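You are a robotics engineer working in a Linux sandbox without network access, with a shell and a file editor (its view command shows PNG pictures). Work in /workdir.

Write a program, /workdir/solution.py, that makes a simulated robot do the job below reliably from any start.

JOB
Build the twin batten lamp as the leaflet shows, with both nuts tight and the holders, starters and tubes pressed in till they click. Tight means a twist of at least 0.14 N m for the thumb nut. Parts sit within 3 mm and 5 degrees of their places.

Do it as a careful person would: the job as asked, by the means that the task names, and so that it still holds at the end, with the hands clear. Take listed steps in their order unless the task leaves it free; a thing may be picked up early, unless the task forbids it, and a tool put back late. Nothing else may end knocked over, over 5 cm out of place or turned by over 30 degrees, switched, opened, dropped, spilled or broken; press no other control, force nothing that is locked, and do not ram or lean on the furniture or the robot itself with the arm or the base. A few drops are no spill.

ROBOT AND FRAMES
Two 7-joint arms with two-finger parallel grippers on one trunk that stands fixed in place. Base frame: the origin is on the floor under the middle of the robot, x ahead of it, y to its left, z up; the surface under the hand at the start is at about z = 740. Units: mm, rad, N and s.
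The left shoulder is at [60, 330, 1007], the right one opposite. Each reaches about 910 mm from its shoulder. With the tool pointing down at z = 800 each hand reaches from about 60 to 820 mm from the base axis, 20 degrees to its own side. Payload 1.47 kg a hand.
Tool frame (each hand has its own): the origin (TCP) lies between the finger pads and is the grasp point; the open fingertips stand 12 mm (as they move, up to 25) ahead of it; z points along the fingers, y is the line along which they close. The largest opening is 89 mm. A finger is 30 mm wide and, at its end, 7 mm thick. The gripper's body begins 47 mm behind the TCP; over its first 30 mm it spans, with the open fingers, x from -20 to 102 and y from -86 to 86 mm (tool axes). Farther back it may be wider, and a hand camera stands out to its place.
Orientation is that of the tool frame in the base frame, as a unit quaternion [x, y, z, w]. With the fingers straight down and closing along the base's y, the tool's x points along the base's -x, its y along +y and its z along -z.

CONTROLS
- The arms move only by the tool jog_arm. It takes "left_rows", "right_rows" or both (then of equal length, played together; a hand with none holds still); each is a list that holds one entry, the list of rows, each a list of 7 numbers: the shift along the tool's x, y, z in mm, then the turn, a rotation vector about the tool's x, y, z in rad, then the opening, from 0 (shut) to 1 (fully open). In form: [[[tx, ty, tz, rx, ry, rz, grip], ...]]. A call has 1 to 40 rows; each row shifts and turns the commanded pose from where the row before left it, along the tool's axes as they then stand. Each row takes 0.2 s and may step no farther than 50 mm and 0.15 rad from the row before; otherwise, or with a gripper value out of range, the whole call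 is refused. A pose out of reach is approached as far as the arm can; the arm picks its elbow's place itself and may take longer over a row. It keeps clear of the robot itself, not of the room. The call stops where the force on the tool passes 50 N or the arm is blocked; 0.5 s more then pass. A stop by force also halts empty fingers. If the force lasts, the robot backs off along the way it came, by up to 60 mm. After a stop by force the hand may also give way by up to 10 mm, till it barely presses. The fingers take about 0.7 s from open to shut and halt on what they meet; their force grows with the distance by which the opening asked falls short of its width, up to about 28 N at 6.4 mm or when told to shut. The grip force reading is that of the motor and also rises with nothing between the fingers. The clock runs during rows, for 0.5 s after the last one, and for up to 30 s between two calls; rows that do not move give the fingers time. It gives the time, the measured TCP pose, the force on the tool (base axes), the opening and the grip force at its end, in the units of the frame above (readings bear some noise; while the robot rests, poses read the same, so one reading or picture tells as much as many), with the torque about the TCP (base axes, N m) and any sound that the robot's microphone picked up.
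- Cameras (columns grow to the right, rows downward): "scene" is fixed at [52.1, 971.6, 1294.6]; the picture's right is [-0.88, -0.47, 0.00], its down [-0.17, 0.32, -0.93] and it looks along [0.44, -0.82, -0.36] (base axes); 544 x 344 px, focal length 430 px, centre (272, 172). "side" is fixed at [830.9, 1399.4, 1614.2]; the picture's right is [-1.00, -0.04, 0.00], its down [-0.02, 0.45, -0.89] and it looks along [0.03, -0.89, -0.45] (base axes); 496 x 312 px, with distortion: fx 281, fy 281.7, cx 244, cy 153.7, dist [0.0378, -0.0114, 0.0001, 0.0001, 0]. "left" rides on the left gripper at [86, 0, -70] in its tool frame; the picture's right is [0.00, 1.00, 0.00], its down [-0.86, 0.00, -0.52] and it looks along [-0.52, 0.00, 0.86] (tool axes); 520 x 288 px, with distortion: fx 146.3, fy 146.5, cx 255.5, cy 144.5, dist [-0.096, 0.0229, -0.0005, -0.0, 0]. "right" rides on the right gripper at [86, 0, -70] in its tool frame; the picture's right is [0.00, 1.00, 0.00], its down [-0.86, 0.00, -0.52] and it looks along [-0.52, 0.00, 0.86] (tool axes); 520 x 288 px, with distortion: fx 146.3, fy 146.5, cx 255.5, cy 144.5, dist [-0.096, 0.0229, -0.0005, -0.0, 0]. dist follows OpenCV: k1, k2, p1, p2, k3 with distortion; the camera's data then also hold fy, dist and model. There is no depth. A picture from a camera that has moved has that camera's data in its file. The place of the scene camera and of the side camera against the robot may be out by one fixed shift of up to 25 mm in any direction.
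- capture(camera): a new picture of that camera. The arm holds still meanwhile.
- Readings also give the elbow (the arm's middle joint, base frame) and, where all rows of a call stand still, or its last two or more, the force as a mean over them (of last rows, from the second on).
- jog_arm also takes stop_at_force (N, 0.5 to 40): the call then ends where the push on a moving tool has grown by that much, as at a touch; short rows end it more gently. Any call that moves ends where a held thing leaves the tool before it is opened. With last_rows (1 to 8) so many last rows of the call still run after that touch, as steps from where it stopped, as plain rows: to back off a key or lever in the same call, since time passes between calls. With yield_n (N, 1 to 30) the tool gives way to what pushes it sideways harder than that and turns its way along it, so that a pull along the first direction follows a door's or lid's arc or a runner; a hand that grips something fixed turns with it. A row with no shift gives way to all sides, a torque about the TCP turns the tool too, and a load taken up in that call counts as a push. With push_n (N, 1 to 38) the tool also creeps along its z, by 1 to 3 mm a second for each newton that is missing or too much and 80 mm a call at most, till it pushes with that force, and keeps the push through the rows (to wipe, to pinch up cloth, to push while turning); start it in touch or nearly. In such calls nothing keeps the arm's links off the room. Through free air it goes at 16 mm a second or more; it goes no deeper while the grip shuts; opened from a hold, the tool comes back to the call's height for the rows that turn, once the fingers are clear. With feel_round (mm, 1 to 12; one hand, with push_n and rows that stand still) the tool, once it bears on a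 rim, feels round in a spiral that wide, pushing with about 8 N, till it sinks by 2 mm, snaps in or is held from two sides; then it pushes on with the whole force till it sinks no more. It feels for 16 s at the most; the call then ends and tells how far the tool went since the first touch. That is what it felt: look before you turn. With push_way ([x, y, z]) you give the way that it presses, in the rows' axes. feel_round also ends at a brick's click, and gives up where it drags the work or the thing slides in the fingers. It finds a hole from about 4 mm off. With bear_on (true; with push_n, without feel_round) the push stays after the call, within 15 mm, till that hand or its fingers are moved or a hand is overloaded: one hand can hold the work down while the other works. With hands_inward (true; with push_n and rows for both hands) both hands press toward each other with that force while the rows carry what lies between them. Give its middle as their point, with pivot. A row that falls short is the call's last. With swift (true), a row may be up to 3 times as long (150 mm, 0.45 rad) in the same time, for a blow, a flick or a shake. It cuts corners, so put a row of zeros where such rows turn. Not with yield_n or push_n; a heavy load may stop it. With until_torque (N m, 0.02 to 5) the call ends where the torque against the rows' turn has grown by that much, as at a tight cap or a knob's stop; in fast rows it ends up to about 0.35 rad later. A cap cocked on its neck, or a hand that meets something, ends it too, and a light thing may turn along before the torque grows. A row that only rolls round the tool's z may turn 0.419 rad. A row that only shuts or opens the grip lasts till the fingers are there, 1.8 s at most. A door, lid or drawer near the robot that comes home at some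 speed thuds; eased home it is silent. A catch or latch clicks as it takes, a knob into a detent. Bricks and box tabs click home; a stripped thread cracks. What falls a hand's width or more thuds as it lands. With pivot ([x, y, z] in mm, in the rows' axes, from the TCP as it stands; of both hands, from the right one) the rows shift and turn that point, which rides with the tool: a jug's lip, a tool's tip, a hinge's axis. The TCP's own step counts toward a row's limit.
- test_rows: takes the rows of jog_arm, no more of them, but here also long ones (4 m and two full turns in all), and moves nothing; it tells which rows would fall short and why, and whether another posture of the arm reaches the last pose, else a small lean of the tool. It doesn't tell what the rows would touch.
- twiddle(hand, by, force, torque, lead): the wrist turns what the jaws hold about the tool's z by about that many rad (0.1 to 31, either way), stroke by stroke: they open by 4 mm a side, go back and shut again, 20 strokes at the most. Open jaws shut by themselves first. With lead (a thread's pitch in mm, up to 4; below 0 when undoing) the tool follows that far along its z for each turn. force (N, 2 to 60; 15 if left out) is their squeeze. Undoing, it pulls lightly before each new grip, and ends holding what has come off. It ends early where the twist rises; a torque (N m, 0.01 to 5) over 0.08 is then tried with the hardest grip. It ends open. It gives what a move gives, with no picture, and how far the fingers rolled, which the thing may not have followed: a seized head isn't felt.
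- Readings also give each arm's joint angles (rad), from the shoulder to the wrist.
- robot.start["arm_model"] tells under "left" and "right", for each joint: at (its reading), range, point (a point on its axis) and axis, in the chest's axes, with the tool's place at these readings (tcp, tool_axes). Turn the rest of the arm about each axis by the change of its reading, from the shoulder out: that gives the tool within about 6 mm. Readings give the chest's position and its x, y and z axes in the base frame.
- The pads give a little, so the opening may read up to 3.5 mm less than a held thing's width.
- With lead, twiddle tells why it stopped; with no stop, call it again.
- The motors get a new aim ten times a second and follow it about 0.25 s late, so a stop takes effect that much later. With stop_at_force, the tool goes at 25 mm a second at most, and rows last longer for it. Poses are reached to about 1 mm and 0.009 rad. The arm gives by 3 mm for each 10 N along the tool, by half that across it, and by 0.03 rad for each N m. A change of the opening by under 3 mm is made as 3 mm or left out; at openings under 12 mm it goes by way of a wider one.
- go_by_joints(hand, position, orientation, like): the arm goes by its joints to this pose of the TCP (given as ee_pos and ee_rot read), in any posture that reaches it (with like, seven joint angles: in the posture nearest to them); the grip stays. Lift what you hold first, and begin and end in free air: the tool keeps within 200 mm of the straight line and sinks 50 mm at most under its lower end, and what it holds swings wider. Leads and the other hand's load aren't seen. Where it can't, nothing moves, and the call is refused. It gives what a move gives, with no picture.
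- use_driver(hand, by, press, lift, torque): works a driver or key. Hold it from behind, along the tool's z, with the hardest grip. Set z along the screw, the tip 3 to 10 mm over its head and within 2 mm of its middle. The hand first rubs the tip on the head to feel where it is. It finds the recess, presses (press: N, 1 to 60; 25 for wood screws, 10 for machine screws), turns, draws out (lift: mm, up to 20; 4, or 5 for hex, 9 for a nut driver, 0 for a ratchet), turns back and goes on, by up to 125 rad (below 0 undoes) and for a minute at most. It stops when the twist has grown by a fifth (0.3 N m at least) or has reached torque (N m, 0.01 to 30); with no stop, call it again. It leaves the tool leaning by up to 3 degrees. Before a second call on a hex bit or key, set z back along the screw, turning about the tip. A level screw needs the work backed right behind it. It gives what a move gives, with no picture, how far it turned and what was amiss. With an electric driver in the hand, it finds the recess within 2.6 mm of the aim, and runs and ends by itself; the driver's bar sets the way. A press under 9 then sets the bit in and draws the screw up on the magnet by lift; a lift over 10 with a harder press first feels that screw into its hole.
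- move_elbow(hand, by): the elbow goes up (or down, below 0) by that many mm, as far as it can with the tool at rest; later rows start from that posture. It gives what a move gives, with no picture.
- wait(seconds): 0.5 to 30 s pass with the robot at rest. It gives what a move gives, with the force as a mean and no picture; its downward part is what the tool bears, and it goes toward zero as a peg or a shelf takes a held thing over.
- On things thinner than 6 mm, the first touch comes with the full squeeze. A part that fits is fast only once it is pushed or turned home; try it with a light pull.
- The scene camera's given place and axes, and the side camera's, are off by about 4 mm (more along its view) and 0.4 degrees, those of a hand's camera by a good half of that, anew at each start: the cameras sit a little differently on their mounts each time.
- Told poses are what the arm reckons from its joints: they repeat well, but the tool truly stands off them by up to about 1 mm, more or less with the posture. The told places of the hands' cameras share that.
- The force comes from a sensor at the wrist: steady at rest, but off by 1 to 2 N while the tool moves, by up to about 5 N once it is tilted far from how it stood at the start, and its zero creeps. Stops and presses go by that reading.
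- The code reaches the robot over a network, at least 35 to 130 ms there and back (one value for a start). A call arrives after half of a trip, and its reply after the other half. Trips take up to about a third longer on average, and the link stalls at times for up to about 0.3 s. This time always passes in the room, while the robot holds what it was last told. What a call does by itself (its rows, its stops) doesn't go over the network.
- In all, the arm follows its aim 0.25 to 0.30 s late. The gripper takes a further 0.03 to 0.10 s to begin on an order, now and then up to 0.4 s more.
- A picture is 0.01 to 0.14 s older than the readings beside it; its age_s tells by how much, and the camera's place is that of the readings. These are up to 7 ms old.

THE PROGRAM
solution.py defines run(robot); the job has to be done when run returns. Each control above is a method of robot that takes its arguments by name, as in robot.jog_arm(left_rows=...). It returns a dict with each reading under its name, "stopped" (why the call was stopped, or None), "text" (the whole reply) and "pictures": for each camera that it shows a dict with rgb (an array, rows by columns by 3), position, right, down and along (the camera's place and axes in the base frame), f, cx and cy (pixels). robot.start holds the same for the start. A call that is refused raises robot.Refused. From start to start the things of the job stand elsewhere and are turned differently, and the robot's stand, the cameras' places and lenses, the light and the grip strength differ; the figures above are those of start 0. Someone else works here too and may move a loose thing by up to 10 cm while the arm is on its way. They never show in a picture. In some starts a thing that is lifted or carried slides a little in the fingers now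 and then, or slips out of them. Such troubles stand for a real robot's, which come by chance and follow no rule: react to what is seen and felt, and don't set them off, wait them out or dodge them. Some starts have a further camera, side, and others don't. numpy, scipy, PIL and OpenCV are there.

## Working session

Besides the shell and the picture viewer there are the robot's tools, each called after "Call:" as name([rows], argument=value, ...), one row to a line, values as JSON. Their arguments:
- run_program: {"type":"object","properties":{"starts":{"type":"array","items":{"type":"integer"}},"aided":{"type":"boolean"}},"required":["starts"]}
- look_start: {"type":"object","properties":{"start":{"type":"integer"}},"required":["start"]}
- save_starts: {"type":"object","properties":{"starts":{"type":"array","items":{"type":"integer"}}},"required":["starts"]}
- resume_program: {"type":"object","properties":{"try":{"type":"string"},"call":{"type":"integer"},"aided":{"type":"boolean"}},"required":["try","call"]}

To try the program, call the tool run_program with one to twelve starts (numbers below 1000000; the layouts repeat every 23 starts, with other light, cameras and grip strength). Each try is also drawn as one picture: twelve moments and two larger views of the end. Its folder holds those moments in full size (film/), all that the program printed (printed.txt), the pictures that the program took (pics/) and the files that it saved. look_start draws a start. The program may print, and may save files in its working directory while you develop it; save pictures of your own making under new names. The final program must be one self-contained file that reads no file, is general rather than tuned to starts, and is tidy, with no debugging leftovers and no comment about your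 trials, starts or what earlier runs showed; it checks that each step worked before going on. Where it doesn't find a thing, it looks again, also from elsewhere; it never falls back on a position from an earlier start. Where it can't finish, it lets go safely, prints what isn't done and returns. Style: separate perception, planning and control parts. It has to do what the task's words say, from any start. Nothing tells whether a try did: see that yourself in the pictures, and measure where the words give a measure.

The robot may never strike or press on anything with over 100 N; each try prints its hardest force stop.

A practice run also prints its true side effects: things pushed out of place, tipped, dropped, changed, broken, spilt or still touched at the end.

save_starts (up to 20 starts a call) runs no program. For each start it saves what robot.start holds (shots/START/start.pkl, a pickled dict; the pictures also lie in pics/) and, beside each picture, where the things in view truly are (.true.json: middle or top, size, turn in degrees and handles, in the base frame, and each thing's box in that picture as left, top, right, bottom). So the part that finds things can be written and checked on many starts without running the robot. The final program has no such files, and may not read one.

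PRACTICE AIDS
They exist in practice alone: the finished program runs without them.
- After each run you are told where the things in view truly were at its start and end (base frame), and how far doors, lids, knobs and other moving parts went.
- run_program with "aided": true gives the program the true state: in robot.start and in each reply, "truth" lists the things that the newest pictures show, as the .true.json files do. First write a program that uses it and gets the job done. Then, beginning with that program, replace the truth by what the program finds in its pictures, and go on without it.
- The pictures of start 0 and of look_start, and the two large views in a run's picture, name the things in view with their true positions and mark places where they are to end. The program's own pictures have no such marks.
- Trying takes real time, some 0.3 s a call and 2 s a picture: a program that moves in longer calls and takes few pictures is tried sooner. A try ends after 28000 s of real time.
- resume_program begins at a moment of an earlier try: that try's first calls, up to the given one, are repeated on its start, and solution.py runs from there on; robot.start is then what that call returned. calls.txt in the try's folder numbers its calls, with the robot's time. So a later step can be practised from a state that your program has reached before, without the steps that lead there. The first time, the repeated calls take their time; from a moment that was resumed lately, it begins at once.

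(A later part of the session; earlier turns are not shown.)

```bash
cd /workdir && wc -l src/*.py dev/*.py && cat src/a_geometry.py src/b_shapes.py src/c_kit.py
```

```text
   91 src/a_geometry.py
  118 src/b_shapes.py
  188 src/c_kit.py
  142 src/d1_vision.py
   35 src/d2_find.py
   92 src/e_kinematics.py
   75 src/f_paths.py
  115 src/h_arm.py
   44 dev/base.py
   47 dev/base2.py
   43 dev/cam.py
   21 dev/dv.py
   18 dev/e1.py
   30 dev/e2.py
   20 dev/e3.py
   46 dev/e4.py
   25 dev/e5.py
    7 dev/fake.py
    6 dev/h.py
   23 dev/hook.py
    4 dev/pre.py
   22 dev/t_cal.py
   38 dev/t_cal2.py
   15 dev/t_cal3.py
   16 dev/t_kin.py
   19 dev/t_m.py
   36 dev/t_m2.py
   44 dev/v0.py
 1380 total
import itertools
from dataclasses import dataclass

import cv2
import numpy as np
from scipy import ndimage
from scipy.spatial import ConvexHull
from scipy.spatial.transform import Rotation

# ======================================================================================
# Geometry (mm and rad; a pose is a 4 x 4 matrix)
# ======================================================================================

X, Y, Z = np.eye(3)
HANDS = ("left", "right")
SIDE = {"left": 1.0, "right": -1.0}
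OTHER = {"left": "right", "right": "left"}
rad = np.radians


def unit(v):
    v = np.asarray(v, float)
    return v / np.maximum(np.linalg.norm(v, axis=-1, keepdims=True), 1e-12)


def dot(a, b):
    return np.sum(a * b, axis=-1)


def turn(axis, angle):
    """Rotation matrix about a unit axis; an array of angles gives a stack of matrices."""
    k = np.array([[0, -axis[2], axis[1]], [axis[2], 0, -axis[0]], [-axis[1], axis[0], 0]])
    angle = np.asarray(angle, float)[..., None, None]
    return np.eye(3) + np.sin(angle) * k + (1 - np.cos(angle)) * (k @ k)


def angle_about(axis, a, b):
    """The angle that turns a to b about an axis."""
    return np.arctan2(dot(np.cross(a, b), axis), dot(a, b) - dot(a, axis) * dot(b, axis))


def angle_between(a, b):
    return np.arccos(np.clip(dot(unit(a), unit(b)), -1, 1))


def axes_from(z, y):
    """Axes with the given z, and with y as near to the given one as it can be."""
    z = unit(z)
    y = unit(y - z * dot(z, y)[..., None])
    return np.stack([np.cross(y, z), y, z], axis=-1)


def pose(position=(0, 0, 0), axes=None):
    out = np.eye(4)
    out[:3, 3] = position
    if axes is not None:
        out[:3, :3] = axes
    return out


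def inverse(t):
    return pose(-t[:3, :3].T @ t[:3, 3], t[:3, :3].T)


def apply(t, points):
    return np.asarray(points, float) @ t[:3, :3].T + t[:3, 3]


def shifted(t, by):
    return pose(t[:3, 3] + by, t[:3, :3])


def twist(six):
    """The pose given by a shift and a rotation vector."""
    return pose(six[:3], Rotation.from_rotvec(six[3:]).as_matrix())


def untwist(t):
    return np.r_[t[:3, 3], Rotation.from_matrix(t[:3, :3]).as_rotvec()]


def gap_between(a, b):
    """Distance and angle between two poses."""
    six = untwist(inverse(a) @ b)
    return np.linalg.norm(six[:3]), np.linalg.norm(six[3:])


def pointing_down(yaw, lean=0.0):
    """Tool axes with the camera toward the heading yaw; lean > 0 lowers the camera."""
    return turn(Z, yaw) @ turn(Y, lean) @ np.diag([1.0, -1.0, -1.0])


class Solid:
    """A convex body; tone names the colour channel in which it stands out."""

    def __init__(self, corners, tone="pale"):
        self.corners, self.tone = np.asarray(corners, float), tone
        self.hull = ConvexHull(self.corners)
        self.planes = np.unique(self.hull.equations.round(6), axis=0)

    def edge_points(self, spacing):
        """Points along the edges, each with its tangent and the normals of both faces."""
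        hull, out = self.hull, []
        for i, neighbours in enumerate(hull.neighbors):
            for k, j in enumerate(neighbours):
                first, second = hull.equations[[i, j], :3]
                if j > i and first @ second < 0.9999:
                    a, b = self.corners[np.delete(hull.simplices[i], k)]
                    count = max(1, round(np.linalg.norm(b - a) / spacing))
                    out += [(a + (b - a) * (n + 0.5) / count, unit(b - a), first, second)
                            for n in range(count)]
        return np.array(out)

    def entry(self, eye, points):
        """Where the rays from the eye enter it (1 is at the points); inf if they miss."""
        rate = (points - eye) @ self.planes[:, :3].T + 1e-12
        at = -(self.planes[:, :3] @ eye + self.planes[:, 3]) / rate
        enter = np.where(rate < 0, at, 0).max(axis=1)
        leave = np.where(rate > 0, at, np.inf).min(axis=1)
        return np.where(enter < leave, enter, np.inf)


class Mark:
    """A convex patch or hole in a level face, darker or lighter than that face."""

    def __init__(self, corners, dark=True, tone="pale"):
        self.corners, self.dark, self.tone = np.asarray(corners, float), dark, tone

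    def edge_points(self, spacing):
        out = []
        for a, b in zip(self.corners, np.roll(self.corners, -1, axis=0)):
            count = max(1, round(np.linalg.norm(b - a) / spacing))
            out += [(a + (b - a) * (n + 0.5) / count, unit(b - a), Z, Z) for n in range(count)]
        return np.array(out)


class Shape:
    """What a thing looks like: convex bodies and the marks on them.

    A faceted thing shows the outline of its lit faces, since its sides sink into the shade.
    """

    def __init__(self, solids, marks=(), spacing=1.5, faceted=False):
        self.solids, self.marks, self.faceted = list(solids), list(marks), faceted
        self.corners = np.vstack([s.corners for s in self.solids])
        self.edges = [s.edge_points(spacing) for s in self.solids]
        self.rims = [m.edge_points(1.5) for m in self.marks]

    def outline(self, eye, light):
        """The edges seen from the eye: points, the way to their darker side, and tones."""
        out = []
        for solid, edges in zip(self.solids, self.edges):
            point, tangent, normals = edges[:, 0], edges[:, 1], edges[:, 2:]
            shows = dot(normals, (eye - point)[:, None]) > 0
            if self.faceted and solid.tone == "pale":
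                shows &= normals @ light > 0.45
            rim = shows[:, 0] != shows[:, 1]
            beyond = normals[rim, shows[rim, 0].astype(int)]
            shown = normals[rim, shows[rim, 1].astype(int)]
            point, away = point[rim], unit(np.cross(tangent, eye - point))[rim]
            away *= np.sign(dot(away, beyond - shown * dot(beyond, shown)[:, None]))[:, None]
            others = [s for s in self.solids if s is not solid]
            free = np.isinf(first_entry(others, eye, point + 0.7 * away))
            out.append((point[free], away[free], np.full(free.sum(), solid.tone)))
        for mark, edges in zip(self.marks, self.rims):
            point, away = edges[:, 0], unit(np.cross(edges[:, 1], eye - edges[:, 0]))
            inward = np.sign(dot(away, mark.corners.mean(axis=0) - point))
            away *= (inward if mark.dark else -inward)[:, None]
            free = first_entry(self.solids, eye, point + 0.2 * Z) > 1
            out.append((point[free], away[free], np.full(free.sum(), mark.tone)))
        return [np.concatenate(column) for column in zip(*out)]


class Box:
    """An obstacle: the box between two corners that are given in the frame of a pose."""

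    def __init__(self, place, low, high):
        self.half = np.subtract(high, low) / 2
        self.back = inverse(place @ pose(np.add(low, high) / 2))

    def distance(self, points):
        """Signed distance of each point from the box."""
        excess = np.abs(apply(self.back, points)) - self.half
        return np.linalg.norm(np.maximum(excess, 0), axis=-1) + np.minimum(excess.max(axis=-1), 0)


def first_entry(solids, eye, points):
    return np.min([np.full(len(points), np.inf)] + [s.entry(eye, points) for s in solids], axis=0)


def rectangle(half_x, half_y, z, x=0.0, y=0.0):
    return np.array([(x + i * half_x, y + j * half_y, z)
                     for i, j in ((1, 1), (-1, 1), (-1, -1), (1, -1))])


def circle(radius, z, x=0.0, y=0.0):
    count = int(np.clip(4 * radius, 12, 36))
    angle = np.arange(count) * 2 * np.pi / count
    return np.c_[x + radius * np.cos(angle), y + radius * np.sin(angle), np.full(count, z)]


def block(half_x, half_y, low, high, tone="pale", x=0.0, y=0.0):
    return Solid(np.vstack([rectangle(half_x, half_y, z, x, y) for z in (low, high)]), tone)


def turned(profile, tone="pale", x=0.0, y=0.0):
    """A body of revolution about z from (radius, height) pairs."""
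    return Solid(np.vstack([circle(radius, z, x, y) for radius, z in profile]), tone)


# ======================================================================================
# The kit and the hand. A part's frame has its z along the way in which it is fitted.
# The tray's frame lies in the middle of its top, with y along it and x toward the tubes.
# ======================================================================================

SLOT_X, SLOT_Y, SOCKET_Y, STUD_Y = 46.0, 153.0, 112.0, 54.0
STUD_TOP, FLANGE_TOP = 12.0, 3.0
BOARD_TOP, TABLE_TOP = -14.0, -28.0
OPEN = 88.7


def holder_shape():
    tenon = Solid(np.vstack([rectangle(7, 4, 0), rectangle(7, 4, -7), rectangle(5.6, 2.6, -9)]))
    side = ((3.8, 23), (3.8, 34), (6.4, 38), (12, 38), (12, 23))
    prongs = [Solid([(s * x, y, z) for y in (-7, 7) for x, z in side]) for s in (1, -1)]
    return Shape([block(12, 7, 0, 23.5), tenon] + prongs, faceted=True)


def starter_shape():
    pins = [turned([(1.4, 0), (1.4, -6), (0.6, -8)], x=s * 6.35) for s in (1, -1)]
    return Shape([turned([(10.5, 0), (10.5, 33), (9.5, 34)], "green")] + pins)


def nut_shape():
    return Shape([turned([(5.8, 0), (5.8, 25)], "brass"), turned([(10.8, 25), (10.8, 37.6)], "brass")])


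def driver_shape():
    holes = [Mark(circle(3.2, FLANGE_TOP, y=s * STUD_Y)) for s in (1, -1)]
    label = Mark(rectangle(15, 31, 26), dark=False)
    case = Solid(np.vstack([rectangle(17.7, 34, z) for z in (1, 25)] + [rectangle(16.7, 33, 26)]), "blue")
    return Shape([block(18, 64, 0, FLANGE_TOP), case], holes + [label], spacing=2.5, faceted=True)


def tube_shape():
    pieces = [turned([(8, -133), (8, 133)])]
    for s in (1, -1):
        pieces += [turned([(7.5, s * 133), (7.5, s * 145)]), turned([(3, s * 145), (3, s * 157)], "brass")]
    return Shape([Solid(p.corners[:, [0, 2, 1]], p.tone) for p in pieces], spacing=3)


def tray_shape():
    slots = [Mark(rectangle(7.4, 4.4, 0, i * SLOT_X, j * SLOT_Y)) for i in (1, -1) for j in (1, -1)]
    sockets = [Mark(circle(13.5, 0, y=j * SOCKET_Y)) for j in (1, -1)]
    return Shape([block(64, 172, BOARD_TOP, 0)], slots + sockets, spacing=5, faceted=True)


def tip_ahead(opening):
    """How far the fingertips stand ahead of the TCP; the fingers swing on 55 mm links."""
    return np.sqrt(55.0 ** 2 - ((opening - 18) / 2) ** 2) - 30.0


def hand_solids(opening):
    """The parts of the hand that its own camera sees, with a little to spare."""
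    half, tip = opening / 2, tip_ahead(opening)
    out = [block(24, 60, -120, -40)]
    for s in (1, -1):
        out += [block(17, 4.5, tip - 42, tip + 1.5, y=s * (half + 3.2)),
                block(11, 5, tip - 45, tip - 4, y=s * (half + 10)),
                Solid(np.vstack([rectangle(18, 9, tip - 37, y=s * (half + 11)),
                                 rectangle(18, 17, tip - 60, y=s * (half + 19)),
                                 rectangle(18, 20, -90, y=s * 30)]))]
    return out


def hand_balls(opening):
    """Centres and radii of balls that cover the hand behind its fingers, with a margin."""
    half, tip = opening / 2, tip_ahead(opening)
    balls = [(0, 0, -140, 50), (90, 0, -86, 30), (58, 0, -113, 20)]
    for s in (1, -1):
        balls += [(0, s * (half + 19), tip - 55, 18), (0, s * (half / 2 + 28), -62, 22),
                  (0, s * 22, -74, 34), (0, s * 18, -108, 45), (-38, s * 8, -104, 30)]
    balls = np.array(balls)
    return balls[:, :3], balls[:, 3]


def finger_points(opening):
    """Points on the surface of both fingers, which thicken from the tip backward."""
    half, tip, points = opening / 2, tip_ahead(opening), []
    for back in (0, 4, 8, 12, 17, 23, 30, 38):
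        thick = np.interp(back, (0, 11, 58), (7, 14, 32))
        ring = [(x, thick) for x in np.linspace(-9, 9, 5)] + [(x, y) for x in (-15, 15) for y in (0, 7)]
        ring += [(x, y) for x in np.linspace(-12, 12, 7) for y in (0, 3.5) if back == 0]
        points += [(x, s * (half + y), tip - back) for x, y in ring for s in (1, -1)]
    return np.array(points)


def patch(xs, ys, zs):
    """A grid of points that fills the given ranges."""
    lines = [np.linspace(a, b, int((b - a) / 2.5) + 1) for a, b in (xs, ys, zs)]
    return np.array(list(itertools.product(*lines)))


@dataclass(eq=False)
class Pinch:
    """A way to hold a part: the closing line, the width and the spots that the pads can meet."""
    axis: np.ndarray
    width: float
    spots: np.ndarray
    share: float    # of the spots that have to lie between the pads


@dataclass(eq=False)
class Kind:
    """A kind of part. It can rest with any of ups upward; the first is best for fitting it."""
    name: str
    shape: Shape
    colour: str
    seats: list
    ups: list
    pinches: list
    spin: np.ndarray = None    # the axis of a round part

    @property
    def middle(self):
        return (self.shape.corners.min(axis=0) + self.shape.corners.max(axis=0)) / 2

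    def resting(self, up, yaw, spot):
        """Its pose on a level surface, with its middle over the spot."""
        axes = turn(Z, yaw) @ axes_from(up, Z if abs(up[2]) < 0.9 else Y).T
        lowest = ((self.shape.corners - self.middle) @ axes[2]).min()
        return pose(spot - lowest * Z - axes @ self.middle, axes)


@dataclass(eq=False)
class Part:
    kind: Kind
    pose: np.ndarray

    @property
    def middle(self):
        return apply(self.pose, self.kind.middle)

    @property
    def cover(self):
        return self.kind.shape.solids, self.pose

    def boxes(self):
        return [Box(self.pose, s.corners.min(axis=0), s.corners.max(axis=0)) for s in self.kind.shape.solids]


TRAY = tray_shape()
DRIVER = Kind("lamp driver", driver_shape(), "blue", [(0, 0, 0)], [Z],
              [Pinch(X, 36, patch((0, 0), (-14, 14), (8, 24)), 0.45)])
NUT = Kind("thumb nut", nut_shape(), "brass", [(0, s * STUD_Y, FLANGE_TOP) for s in (-1, 1)],
           [unit((0, 1, 0.18)), -Z, Z], [Pinch(X, 22, patch((0, 0), (-2.5, 2.5), (26, 37)), 0.8)], Z)
HOLDER = Kind("tube holder", holder_shape(), "cream",
              [(i * SLOT_X, j * SLOT_Y, 0) for j in (1, -1) for i in (1, -1)], [Y, X, -Z],
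              [Pinch(X, 24, patch((0, 0), (-6, 6), (8, 36)), 0.4),
               Pinch(Y, 14, patch((-10, 10), (0, 0), (8, 36)), 0.4),
               Pinch(Z, 47, patch((-9, 9), (-2, 2), (14.5, 14.5)), 0.95)])
STARTER = Kind("starter", starter_shape(), "green", [(0, s * SOCKET_Y, 0) for s in (1, -1)],
               [Y, -Z], [Pinch(X, 21, patch((0, 0), (-2.5, 2.5), (10, 32)), 0.6)], Z)
TUBE = Kind("light tube", tube_shape(), "white", [(s * SLOT_X, 0, 30) for s in (1, -1)],
            [Z], [Pinch(X, 16, patch((0, 0), (y - 12, y + 12), (-2.5, 2.5)), 0.7) for y in (-50, 50)], Y)


class Scene:
    """What is known of the bench: the tray, the kit board round it, and the parts."""

    def __init__(self, tray):
        self.tray, self.board = tray, tray
        self.leaflet = Box(tray @ pose((225, 0, TABLE_TOP), turn(Y, rad(33))), (0, -215, 0), (150, 215, 325))
        self.loose, self.fitted = [], []

    def fixtures(self):
        """Table, board, racks, tube stands, the tray's cradle, the tray and its studs."""
        on_board = [((-2000, -2000, -500), (2000, 2000, TABLE_TOP)), ((-110, -430, -60), (220, 430, BOARD_TOP)),
                    ((-62, -386, -60), (-30, -214, -2)), ((10, -325, -60), (46, -235, -2)),
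                    ((-72, -12, -60), (72, 12, -4)), ((-12, -180, -60), (12, 180, -4))]
        on_board += [((107, y - 6, -60), (191, y + 6, 2)) for y in (-90, 90)]
        on_board += [((x - 15, y - 15, -60), (x + 15, y + 15, -4)) for x in (-57, 57) for y in (-165, 165)]
        on_tray = [((-64, -172, -60), (64, 172, 0))]
        on_tray += [((-3, y - 3, 0), (3, y + 3, STUD_TOP)) for y in (-STUD_Y, STUD_Y)]
        return [Box(self.board, *b) for b in on_board] + [Box(self.tray, *b) for b in on_tray]

    def boxes(self, without=None):
        parts = [part for part in self.loose + self.fitted if part is not without]
        return self.fixtures() + [self.leaflet] + [box for part in parts for box in part.boxes()]

    def ground(self, point):
        """The height of the table, board or tray under a point."""
        x, y, _ = apply(inverse(self.board), point)
        if abs(x) < 64 and abs(y) < 172:
            return self.board[2, 3]
        return self.board[2, 3] + (BOARD_TOP if -110 < x < 220 and abs(y) < 430 else TABLE_TOP)
```

```bash
cd /workdir && cat src/d1_vision.py src/d2_find.py
```

```text
# ======================================================================================
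# Perception: pictures, and fitting known shapes to their edges
# ======================================================================================

EDGE_BLOOM = 0.15   # px by which blur pushes an edge toward its darker side


class Camera:
    """A hand camera: its place on the tool and corrections to its lens data."""

    def __init__(self, picture, tool):
        told = pose(picture["position"], axes_from(picture["along"], np.array(picture["down"])))
        self.mount = inverse(tool) @ told
        self.focal = np.array([picture["f"], picture.get("fy", picture["f"])])
        self.centre = np.array([picture["cx"], picture["cy"]]) - 0.5
        self.distortion = np.array(picture.get("dist", np.zeros(5)), float)

    def pixels(self, points):
        """Picture places of points that are given in the camera's frame."""
        x, y = (points[:, :2] / np.maximum(points[:, 2:], 1.0)).T
        k1, k2, p1, p2, k3 = self.distortion
        r2 = np.minimum(x * x + y * y, 6.0)
        gain = 1 + r2 * (k1 + r2 * (k2 + r2 * k3)) + np.clip(2 * (p1 * y + p2 * x), -0.05, 0.05)
        return np.c_[x * gain + p2 * r2, y * gain + p1 * r2] * self.focal + self.centre


class View:
    """One picture of a hand camera, with the tool's pose at that moment."""

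    def __init__(self, rgb, camera, tool, opening):
        self.rgb, self.camera, self.tool, self.opening = np.float32(rgb), camera, tool, opening
        self.hand = hand_solids(opening)
        r, g, b = self.rgb.transpose(2, 0, 1)
        self.tones = {"pale": np.minimum(r, b), "green": g - (r + b) / 2,
                      "brass": (r + g) / 2 - b, "blue": b - (r + g) / 2}

    @property
    def eye(self):
        return self.tool @ self.camera.mount

    def pixels(self, points):
        return self.camera.pixels(apply(inverse(self.eye), points))

    def shows(self, points, covers=()):
        """Which points are in the picture, and hidden by neither the hand nor the covers."""
        pixels = self.pixels(points)
        seen = ((pixels > 2) & (pixels < np.array(self.rgb.shape[1::-1]) - 3)).all(axis=1)
        for solids, place in [(self.hand, self.tool), *covers]:
            back = inverse(place)
            seen[seen] = first_entry(solids, apply(back, self.eye[:3, 3]), apply(back, points[seen])) > 1
        return seen


def sample(image, pixels):
    pixels = np.float32(pixels)
    return cv2.remap(image, pixels[..., 0], pixels[..., 1], cv2.INTER_CUBIC,
                     borderMode=cv2.BORDER_REPLICATE)


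def find_edges(view, shape, place, reach, covers, light):
    """Matches the shape's outline with picture edges up to reach px away.

    Gives the model points, their matches, the outline's normals and the matches' weights.
    """
    points, away, tones = shape.outline(apply(inverse(place), view.eye[:3, 3]), light @ place[:3, :3])
    seen = np.all([view.shows(apply(place, points + d * away), covers) for d in (-1, 1)], axis=0)
    points, away, tones = points[seen], away[seen], tones[seen]
    pixels = view.pixels(apply(place, points))
    sight = unit(points - apply(inverse(place), view.eye[:3, 3]))
    along = view.pixels(apply(place, points + 0.1 * np.cross(away, sight))) - pixels
    normals = unit(np.c_[along[:, 1], -along[:, 0]])
    normals *= np.sign(dot(normals, view.pixels(apply(place, points + 0.1 * away)) - pixels))[:, None]
    steps = np.arange(-reach - 1, reach + 1.01, 0.25)
    profiles = np.zeros((len(points), len(steps)))
    for tone in set(tones):
        line = pixels[tones == tone, None] + normals[tones == tone, None] * steps[:, None]
        profiles[tones == tone] = sample(view.tones[tone], line)
    slope = -4 * ndimage.gaussian_filter1d(profiles, 2.4, axis=1, order=1, mode="nearest")
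    inner = slope[:, 1:-1]
    peaks = inner * ((inner >= slope[:, 2:]) & (inner > slope[:, :-2]))
    rows, best = np.arange(len(points)), np.argmax(peaks * np.exp(-0.5 * (steps[1:-1] / reach) ** 2), axis=1)
    before, at, after = (slope[rows, best + k] for k in range(3))
    offset = steps[best + 1] + 0.125 * np.clip((before - after) / (before - 2 * at + after - 1e-9), -2, 2)
    offset -= EDGE_BLOOM * (tones == "pale")
    return points, pixels + normals * offset[:, None], normals, np.clip((peaks[rows, best] - 2) / 8, 0, 1)


def solve(misfit, weights, x, spread, reach):
    """One robust Gauss-Newton step; x is drawn toward zero according to its spread."""
    residual = misfit(x)
    slopes = np.array([(misfit(x + 1e-4 * e) - residual) / 1e-4 for e in np.eye(len(x))]).T
    prior, step = np.diag(1 / np.square(spread)), np.zeros(len(x))
    for scale in (0.8, 0.6, 0.45, 0.35, 0.3):
        w = weights / (1 + ((residual + slopes @ step) / (scale * reach)) ** 2) ** 2
        step = -np.linalg.solve(slopes.T @ (w[:, None] * slopes) + prior, slopes.T @ (w * residual) + prior @ x)
    return x + step


def fit(shape, views, guess, spread, reaches=(6, 4, 3, 2, 2), covers=(), light=Z, pivot=(0, 0, 0)):
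    """Refines a pose; spread tells how far it may be out, along and about its own axes.

    Gives the pose and the share of its outline that the pictures bear out.
    """
    about, x = pose(pivot), np.zeros(6)

    def place(x):
        return guess @ about @ twist(x) @ inverse(about)

    def misfit(x):
        at = place(x)
        return np.concatenate([dot(view.pixels(apply(at, points)) - found, normals)
                               for view, (points, found, normals, _) in zip(views, matches)])

    for reach in reaches:
        matches = [find_edges(view, shape, place(x), reach, covers, light) for view in views]
        weights = np.concatenate([match[3] for match in matches])
        x = solve(misfit, weights, x, spread, reach)
    return place(x), np.sum(weights * np.exp(-(misfit(x) / 0.9) ** 2)) / max(len(weights), 20)


def calibrate(camera, views, tray):
    """Sets a camera's mount and lens from several views of the tray; gives the tray's pose."""
    mount, focal, centre = camera.mount, camera.focal, camera.centre
    spread = [20, 20, 20, 1e-5, 1e-5, 0.2] + [2, 2, 2, 0.004, 0.004, 0.004] + [0.002, 0.4, 0.4]
    x = np.zeros(len(spread))

    def place(x):
        camera.mount = mount @ twist(x[6:12])
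        camera.focal, camera.centre = focal * (1 + x[12]), centre + x[13:]
        return tray @ twist(x[:6])

    def misfit(x):
        at = place(x)
        return np.concatenate([dot(view.pixels(apply(at, points)) - found, normals)
                               for view, (points, found, normals, _) in zip(views, matches)])

    for reach in (6, 4, 2, 2):
        matches = [find_edges(view, TRAY, place(x), reach, (), Z) for view in views]
        x = solve(misfit, np.concatenate([match[3] for match in matches]), x, spread, reach)
    return place(x)


# ======================================================================================
# Perception: finding the tray and the parts
# ======================================================================================


def level_grid(centre, half, cell):
    """A square grid of points at the centre's height; rows go along x, columns along y."""
    line = np.arange(-half, half + 1, cell)
    return centre + line[:, None, None] * X + line[None, :, None] * Y


def laid_flat(view, image, grid):
    """The image as it falls on a grid of points; zero where the camera does not see them."""
    pixels = np.float32(view.pixels(grid.reshape(-1, 3)).reshape(*grid.shape[:2], 2))
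    return cv2.remap(np.float32(image), pixels[..., 0], pixels[..., 1], cv2.INTER_LINEAR)


def find_tray(view, height):
    """The tray's pose and the share of its outline that is borne out: white, edged by the mat."""
    cell, grid = 4, level_grid(np.r_[view.eye[:2, 3], height], 560, 4)
    r, g, b = view.rgb.transpose(2, 0, 1) + 8
    white = (b > 0.8 * r) & (r > 0.82 * g) & (g > 0.55 * np.percentile(g, 95))
    white, mat = laid_flat(view, white, grid), laid_flat(view, (r < 0.85 * g) & ~white, grid)
    guesses = []
    for yaw in rad(np.arange(-88, 92, 4)):
        x, y, _ = np.abs(level_grid(np.zeros(3), 220, cell) @ turn(Z, yaw)).transpose(2, 0, 1)
        inside, ring = (x < 64) & (y < 172), (x < 100) & (y < 208) & ((x > 72) | (y > 180))
        score = sum(cv2.filter2D(image, -1, np.float32(mask / mask.sum()), borderType=cv2.BORDER_CONSTANT)
                    for image, mask in ((white, inside), (mat, ring)))
        guesses.append((score.max(), pose(grid[np.unravel_index(score.argmax(), score.shape)], turn(Z, yaw))))
    guesses.sort(key=lambda guess: -guess[0])
    fits = [fit(TRAY, [view], guess, (30, 30, 20, 1e-5, 1e-5, 0.2), (8, 6, 4, 3, 2)) for _, guess in guesses[:3]]
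    return max(fits, key=lambda result: result[1])
```

```bash
cd /workdir && cat src/e_kinematics.py src/f_paths.py src/h_arm.py
```

```text
# ======================================================================================
# Planning: arm kinematics
# ======================================================================================


class Kinematics:
    """One arm, from the robot's own model: a ball shoulder, an elbow and an offset wrist."""

    def __init__(self, model, chest):
        self.range = np.array(model["range"], float)
        self.points = apply(chest, model["point"])
        self.axes = unit(np.array(model["axis"]) @ chest[:3, :3].T)
        tool_axes = np.array(model["tool_axes"], float)
        self.tool = chest @ pose(model["tcp"], axes_from(tool_axes[2], tool_axes[1]))
        links = self.links(-np.array(model["at"]))
        self.points = np.array([apply(t, p) for t, p in zip(links, self.points)])
        self.axes = np.array([t[:3, :3] @ a for t, a in zip(links, self.axes)])
        self.tool = links[6] @ self.tool
        self.shoulder, self.elbow, self.wrist = self.points[[0, 3, 4]]

    def links(self, joints):
        """How each link is displaced at these joint angles (one set, or a stack)."""
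        total, out = np.eye(4), []
        for i in range(7):
            step = np.zeros(joints.shape[:-1] + (4, 4))
            step[..., :3, :3] = turn(self.axes[i], joints[..., i])
            step[..., :3, 3] = self.points[i] - step[..., :3, :3] @ self.points[i]
            step[..., 3, 3] = 1
            total = total @ step
            out.append(total)
        return out

    def forward(self, joints):
        return self.links(joints)[6] @ self.tool

    def balls(self, joints):
        """Centres and radii of balls that cover the arm from the elbow to the flange."""
        links = self.links(joints)
        bend = self.wrist + self.axes[4] * dot(self.elbow - self.wrist, self.axes[4])
        flange = self.points[6]
        knuckle = flange + self.axes[6] * dot(self.wrist - flange, self.axes[6])
        cover = [(2, self.elbow, 90), (3, bend, 80), (3, (2 * bend + self.wrist) / 3, 60),
                 (3, (bend + 2 * self.wrist) / 3, 65), (3, self.wrist, 70),
                 (5, knuckle, 55), (5, (knuckle + flange) / 2, 45)]
        centres = [links[i][..., :3, :3] @ p + links[i][..., :3, 3] for i, p, _ in cover]
        return np.stack(centres, axis=-2), np.array([r for _, _, r in cover], float)

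    def postures(self, target, margin=0.12):
        """All joint sets, finely sampled, that put the tool at the target."""
        a, moved = self.axes, target @ inverse(self.tool)
        q7 = np.tile(np.arange(self.range[6, 0] + margin, self.range[6, 1] - margin, 0.025), 2)
        branch = np.repeat([1.0, -1.0], len(q7) // 2)
        back = turn(a[6], -q7)
        reach = apply(moved, back @ (self.wrist - self.points[6]) + self.points[6]) - self.shoulder
        axis6 = back @ a[5] @ moved[:3, :3].T
        upper, fore = self.elbow - self.shoulder, self.wrist - self.elbow
        bend = (dot(reach, reach) - upper @ upper - fore @ fore) / (
            2 * np.linalg.norm(upper) * np.linalg.norm(fore))
        q4 = angle_about(a[3], fore, upper) + np.arccos(np.clip(bend, -1, 1))
        elbow = turn(a[3], q4)
        line0, axis5_0, line = unit(upper + elbow @ fore), elbow @ a[4], unit(reach)
        along, skew = dot(axis5_0, line0), dot(axis6, line)
        swivel = -along * skew / np.sqrt(np.maximum((1 - along ** 2) * (1 - skew ** 2), 1e-12))
        ok = (np.abs(bend) < 0.975) & (np.abs(swivel) < 1)
        q4, q7, branch, elbow, line0, axis5_0, line, axis6, swivel = (
            v[ok] for v in (q4, q7, branch, elbow, line0, axis5_0, line, axis6, swivel))
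        frame = axes_from(line, axis6)
        across = (swivel[:, None] * frame[..., 1]
                  + (branch * np.sqrt(1 - swivel ** 2))[:, None] * frame[..., 0])
        ball = axes_from(line, across) @ axes_from(line0, axis5_0).transpose(0, 2, 1)
        axis3, axis5 = ball @ a[2], ball @ elbow @ a[4]
        q2 = -angle_between(axis3, a[2])
        q1 = angle_about(a[0], turn(a[1], q2) @ a[2], axis3)
        q3 = angle_about(axis3, turn(a[0], q1) @ a[1], ball @ a[1])
        q5 = angle_about(axis5, ball @ elbow @ a[5], axis6)
        q6 = angle_about(axis6, axis5 * np.sign(a[4] @ a[6]), moved[:3, :3] @ a[6])
        joints = np.stack([q1, q2, q3, q4, q5, q6, q7], axis=-1)
        flipped = joints * [1, -1, 1, 1, 1, 1, 1] - np.sign(joints) * [np.pi, 0, np.pi, 0, 0, 0, 0]
        joints = np.vstack([joints, flipped])
        inside = (joints > self.range[:, 0] + margin) & (joints < self.range[:, 1] - margin)
        return joints[inside.all(axis=1)]

    def nudged(self, joints, by):
        """Joint angles nearby that shift the tool by about that much."""
        here = inverse(self.forward(joints))
        scale = np.array([1, 1, 1, 200, 200, 200])
        slopes = np.array([untwist(here @ t) * scale for t in self.forward(joints + 1e-3 * np.eye(7))]).T / 1e-3
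        wish = np.r_[here[:3, :3] @ by, 0, 0, 0]
        step = slopes.T @ np.linalg.solve(slopes @ slopes.T + 900 * np.eye(6), wish)
        return np.clip(joints + step, self.range[:, 0] + 0.1, self.range[:, 1] - 0.1)


# ======================================================================================
# Planning: clearance, postures and paths
# ======================================================================================


def clearance(poses, points, radii, boxes, enough=30.0):
    """For each pose, the least gap between balls that ride on it and the boxes."""
    centre = (points.min(axis=0) + points.max(axis=0)) / 2
    bound = np.max(np.linalg.norm(points - centre, axis=1) + radii)
    centres = poses[:, :3, :3] @ centre + poses[:, :3, 3]
    gaps = np.full(len(poses), enough)
    for box in boxes:
        near = box.distance(centres) - bound < gaps
        if near.any():
            placed = points @ poses[near, :3, :3].transpose(0, 2, 1) + poses[near, None, :3, 3]
            gaps[near] = np.minimum(gaps[near], (box.distance(placed) - radii).min(axis=1))
    return gaps


def arm_clearance(model, joints, boxes):
    centres, radii = model.balls(joints)
    return np.min([(box.distance(centres) - radii).min(axis=-1) for box in boxes], axis=0)


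def best_posture(model, target, boxes, near, pull=0.3):
    """The most comfortable clear posture for a tool pose, and its cost; None, inf if none."""
    joints = model.postures(target, 0.2)
    joints = joints[(np.abs(joints[:, 0]) < 2.2) & (np.abs(joints[:, 2]) < 2.4)]
    if not len(joints):
        return None, np.inf
    centres, radii = model.balls(joints)
    hand, hand_radii = hand_balls(60.0)
    own = np.linalg.norm(centres[:, :4, None] - apply(target, hand), axis=-1) - radii[:4, None] - hand_radii
    room = arm_clearance(model, joints, boxes)
    slack = np.minimum(joints - model.range[:, 0], model.range[:, 1] - joints)
    cost = (8 * np.sum(np.maximum(0.6 - slack, 0) ** 2, axis=1) + 6 * np.maximum(1.3 - joints[:, 3], 0) ** 2
            + np.maximum(model.shoulder[2] + 170 - centres[:, 0, 2], 0) / 150
            + np.maximum(80 - room, 0) / 40 + 0.08 * joints[:, 4] ** 2
            + pull * np.linalg.norm((joints - near) * [1, 1, 1, 1, 0.7, 0.7, 0.5], axis=1))
    cost[(room < 25) | (own.min(axis=(1, 2)) < 0)] = np.inf
    best = np.argmin(cost)
    return (joints[best] if np.isfinite(cost[best]) else None), cost[best]


def plan_path(model, start, end, boxes, load, depth=5):
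    """Joint way points after start up to end, or None. load: balls that ride on the tool."""
    joints = np.linspace(start, end, int(np.abs(end - start).max() / 0.03) + 3)
    tools = model.forward(joints)
    gaps = np.minimum(clearance(tools, *load, boxes), arm_clearance(model, joints, boxes))
    from_ends = np.abs(joints[:, None] - joints[[0, -1]]).max(axis=2)
    lack = np.minimum(16, (gaps[[0, -1]] - 2 + 30 * from_ends).min(axis=1)) - gaps
    tips = tools[:, :3, 3]
    swing = np.linalg.norm(tips - np.linspace(tips[0], tips[-1], len(tips)), axis=1)
    if lack.max() > 0:
        via = model.nudged(joints[np.argmax(lack)], (Z - 0.4 * X) * min(lack.max() + 25, 120))
    elif swing.max() > 130 or tips[:, 2].min() < tips[[0, -1], 2].min() - 35:
        via = joints[len(joints) // 2]
    else:
        return [end]
    first = depth and plan_path(model, start, via, boxes, load, depth - 1)
    second = first and plan_path(model, via, end, boxes, load, depth - 1)
    return first + second if second else None


def plan_look(arm, point, height, boxes, yaws, lean=-0.2):
    """A tool pose with the camera that high over the point, and its cost."""
    options = [(np.inf, None)]
    for yaw in yaws:
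        axes = pointing_down(yaw, lean)
        target = pose(point + height * Z - axes @ arm.camera.mount[:3, 3], axes)
        if clearance(target[None], *hand_balls(OPEN), boxes)[0] > 25:
            options.append((best_posture(arm.model, target, boxes, arm.joints)[1], target))
    return min(options, key=lambda option: option[0])


# ======================================================================================
# Control: one arm
# ======================================================================================


class Setback(Exception):
    """A step did not work out; it may be tried again."""


class Link:
    """The robot, with its latest readings and what it has heard."""

    def __init__(self, robot):
        self.robot, self.reading, self.clicks = robot, robot.start, 0

    def call(self, name, **arguments):
        try:
            self.reading = getattr(self.robot, name)(**arguments)
        except self.robot.Refused as refusal:
            raise Setback(f"{name} was refused: {refusal}") from refusal
        self.clicks += self.reading["text"].count("click")
        return self.reading


class Arm:
    """Moves one arm and keeps track of the pose that it is aiming for."""

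    def __init__(self, link, name):
        start = link.reading
        self.link, self.name, self.offset = link, name, np.zeros(3)
        self.model = Kinematics(start["arm_model"][name],
                                pose(start["chest position"], np.transpose(start["chest axes"])))
        self.aim, self.grip = self.pose, self.opening
        self.camera = Camera(start["pictures"][name], self.pose)

    def read(self, key):
        return np.array(self.link.reading[f"{self.name}_{key}"], float)

    @property
    def pose(self):
        return pose(self.read("ee_pos") + self.offset, Rotation.from_quat(self.read("ee_rot")).as_matrix())

    @property
    def joints(self):
        return self.read("joint angles")

    @property
    def opening(self):
        return float(np.clip(self.read("opening"), 0, OPEN))

    def look(self):
        picture = self.link.robot.capture(camera=self.name)["pictures"][self.name]
        return View(picture["rgb"], self.camera, self.pose, self.opening)

    def jog(self, steps, **options):
        rows = [[*map(float, step), self.grip / OPEN] for step in steps]
        return self.link.call("jog_arm", **{f"{self.name}_rows": [rows]}, **options)["stopped"]

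    def set_opening(self, width):
        self.grip = float(np.clip(width, 0, OPEN))
        self.jog([np.zeros(6)])

    def move(self, target, step=25.0, force=None):
        """Goes straight to a pose by that many mm a row; tells whether it got there unstopped."""
        start, six = self.aim, untwist(inverse(self.aim) @ target)
        count = int(np.clip(np.ceil(max(np.linalg.norm(six[:3]) / step, np.linalg.norm(six[3:]) / 0.1)), 1, 40))
        steps = [np.r_[Rotation.from_rotvec(-six[3:] * i / count).apply(six[:3]), six[3:]] / count
                 for i in range(count)]
        stopped = self.jog(steps, **({"stop_at_force": force} if force else {}))
        self.aim = target
        if stopped:
            way = unit(target[:3, 3] - start[:3, 3])
            self.aim = shifted(target, way * (way @ (self.pose[:3, 3] - target[:3, 3])))
        distance, angle = gap_between(self.aim, self.pose)
        if (stopped or not force) and (distance > 2 or angle > 0.02):
            self.aim = self.pose
        return not stopped

    def shift(self, by, step=25.0, force=None):
        return self.move(shifted(self.aim, by), step, force)

    def settle(self, target, within=0.45):
        """Goes to a pose in free air, and takes out what the joints' friction leaves over."""
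        self.move(target, step=8)
        for _ in range(3):
            error = target[:3, 3] - self.pose[:3, 3]
            if np.linalg.norm(error[:2]) < within:
                break
            self.shift(error * (0.7 if np.linalg.norm(error) < 1 else 1))

    def swing(self, target, joints):
        """Goes to a pose by the joints, ending in the given posture."""
        reading = self.link.call("go_by_joints", hand=self.name, position=(target[:3, 3] - self.offset).tolist(),
                                 orientation=Rotation.from_matrix(target[:3, :3]).as_quat().tolist(),
                                 like=joints.tolist())
        self.aim = self.pose if reading["stopped"] else target
        if reading["stopped"]:
            raise Setback(f"the {self.name} arm was stopped: {reading['stopped']}")

    def travel(self, target, boxes, near=None, carried=()):
        """Goes to a pose on a path that keeps hand, arm and carried points off the boxes."""
        joints, _ = (best_posture(self.model, target, boxes, self.joints) if near is None
                     else best_posture(self.model, target, boxes, near, pull=5))
        if joints is None:
            raise Setback(f"a pose is out of the {self.name} arm's reach")
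        centres, radii = hand_balls(self.opening)
        points = np.vstack([centres, finger_points(self.opening)[::3], np.reshape(carried, (-1, 3))])
        path = plan_path(self.model, self.joints, joints, boxes, (points, np.pad(radii, (0, len(points) - len(radii)))))
        if not path:
            raise Setback(f"the {self.name} arm has no clear path")
        for via in path[:-1]:
            self.swing(self.model.forward(via), via)
        self.swing(target, joints)
```

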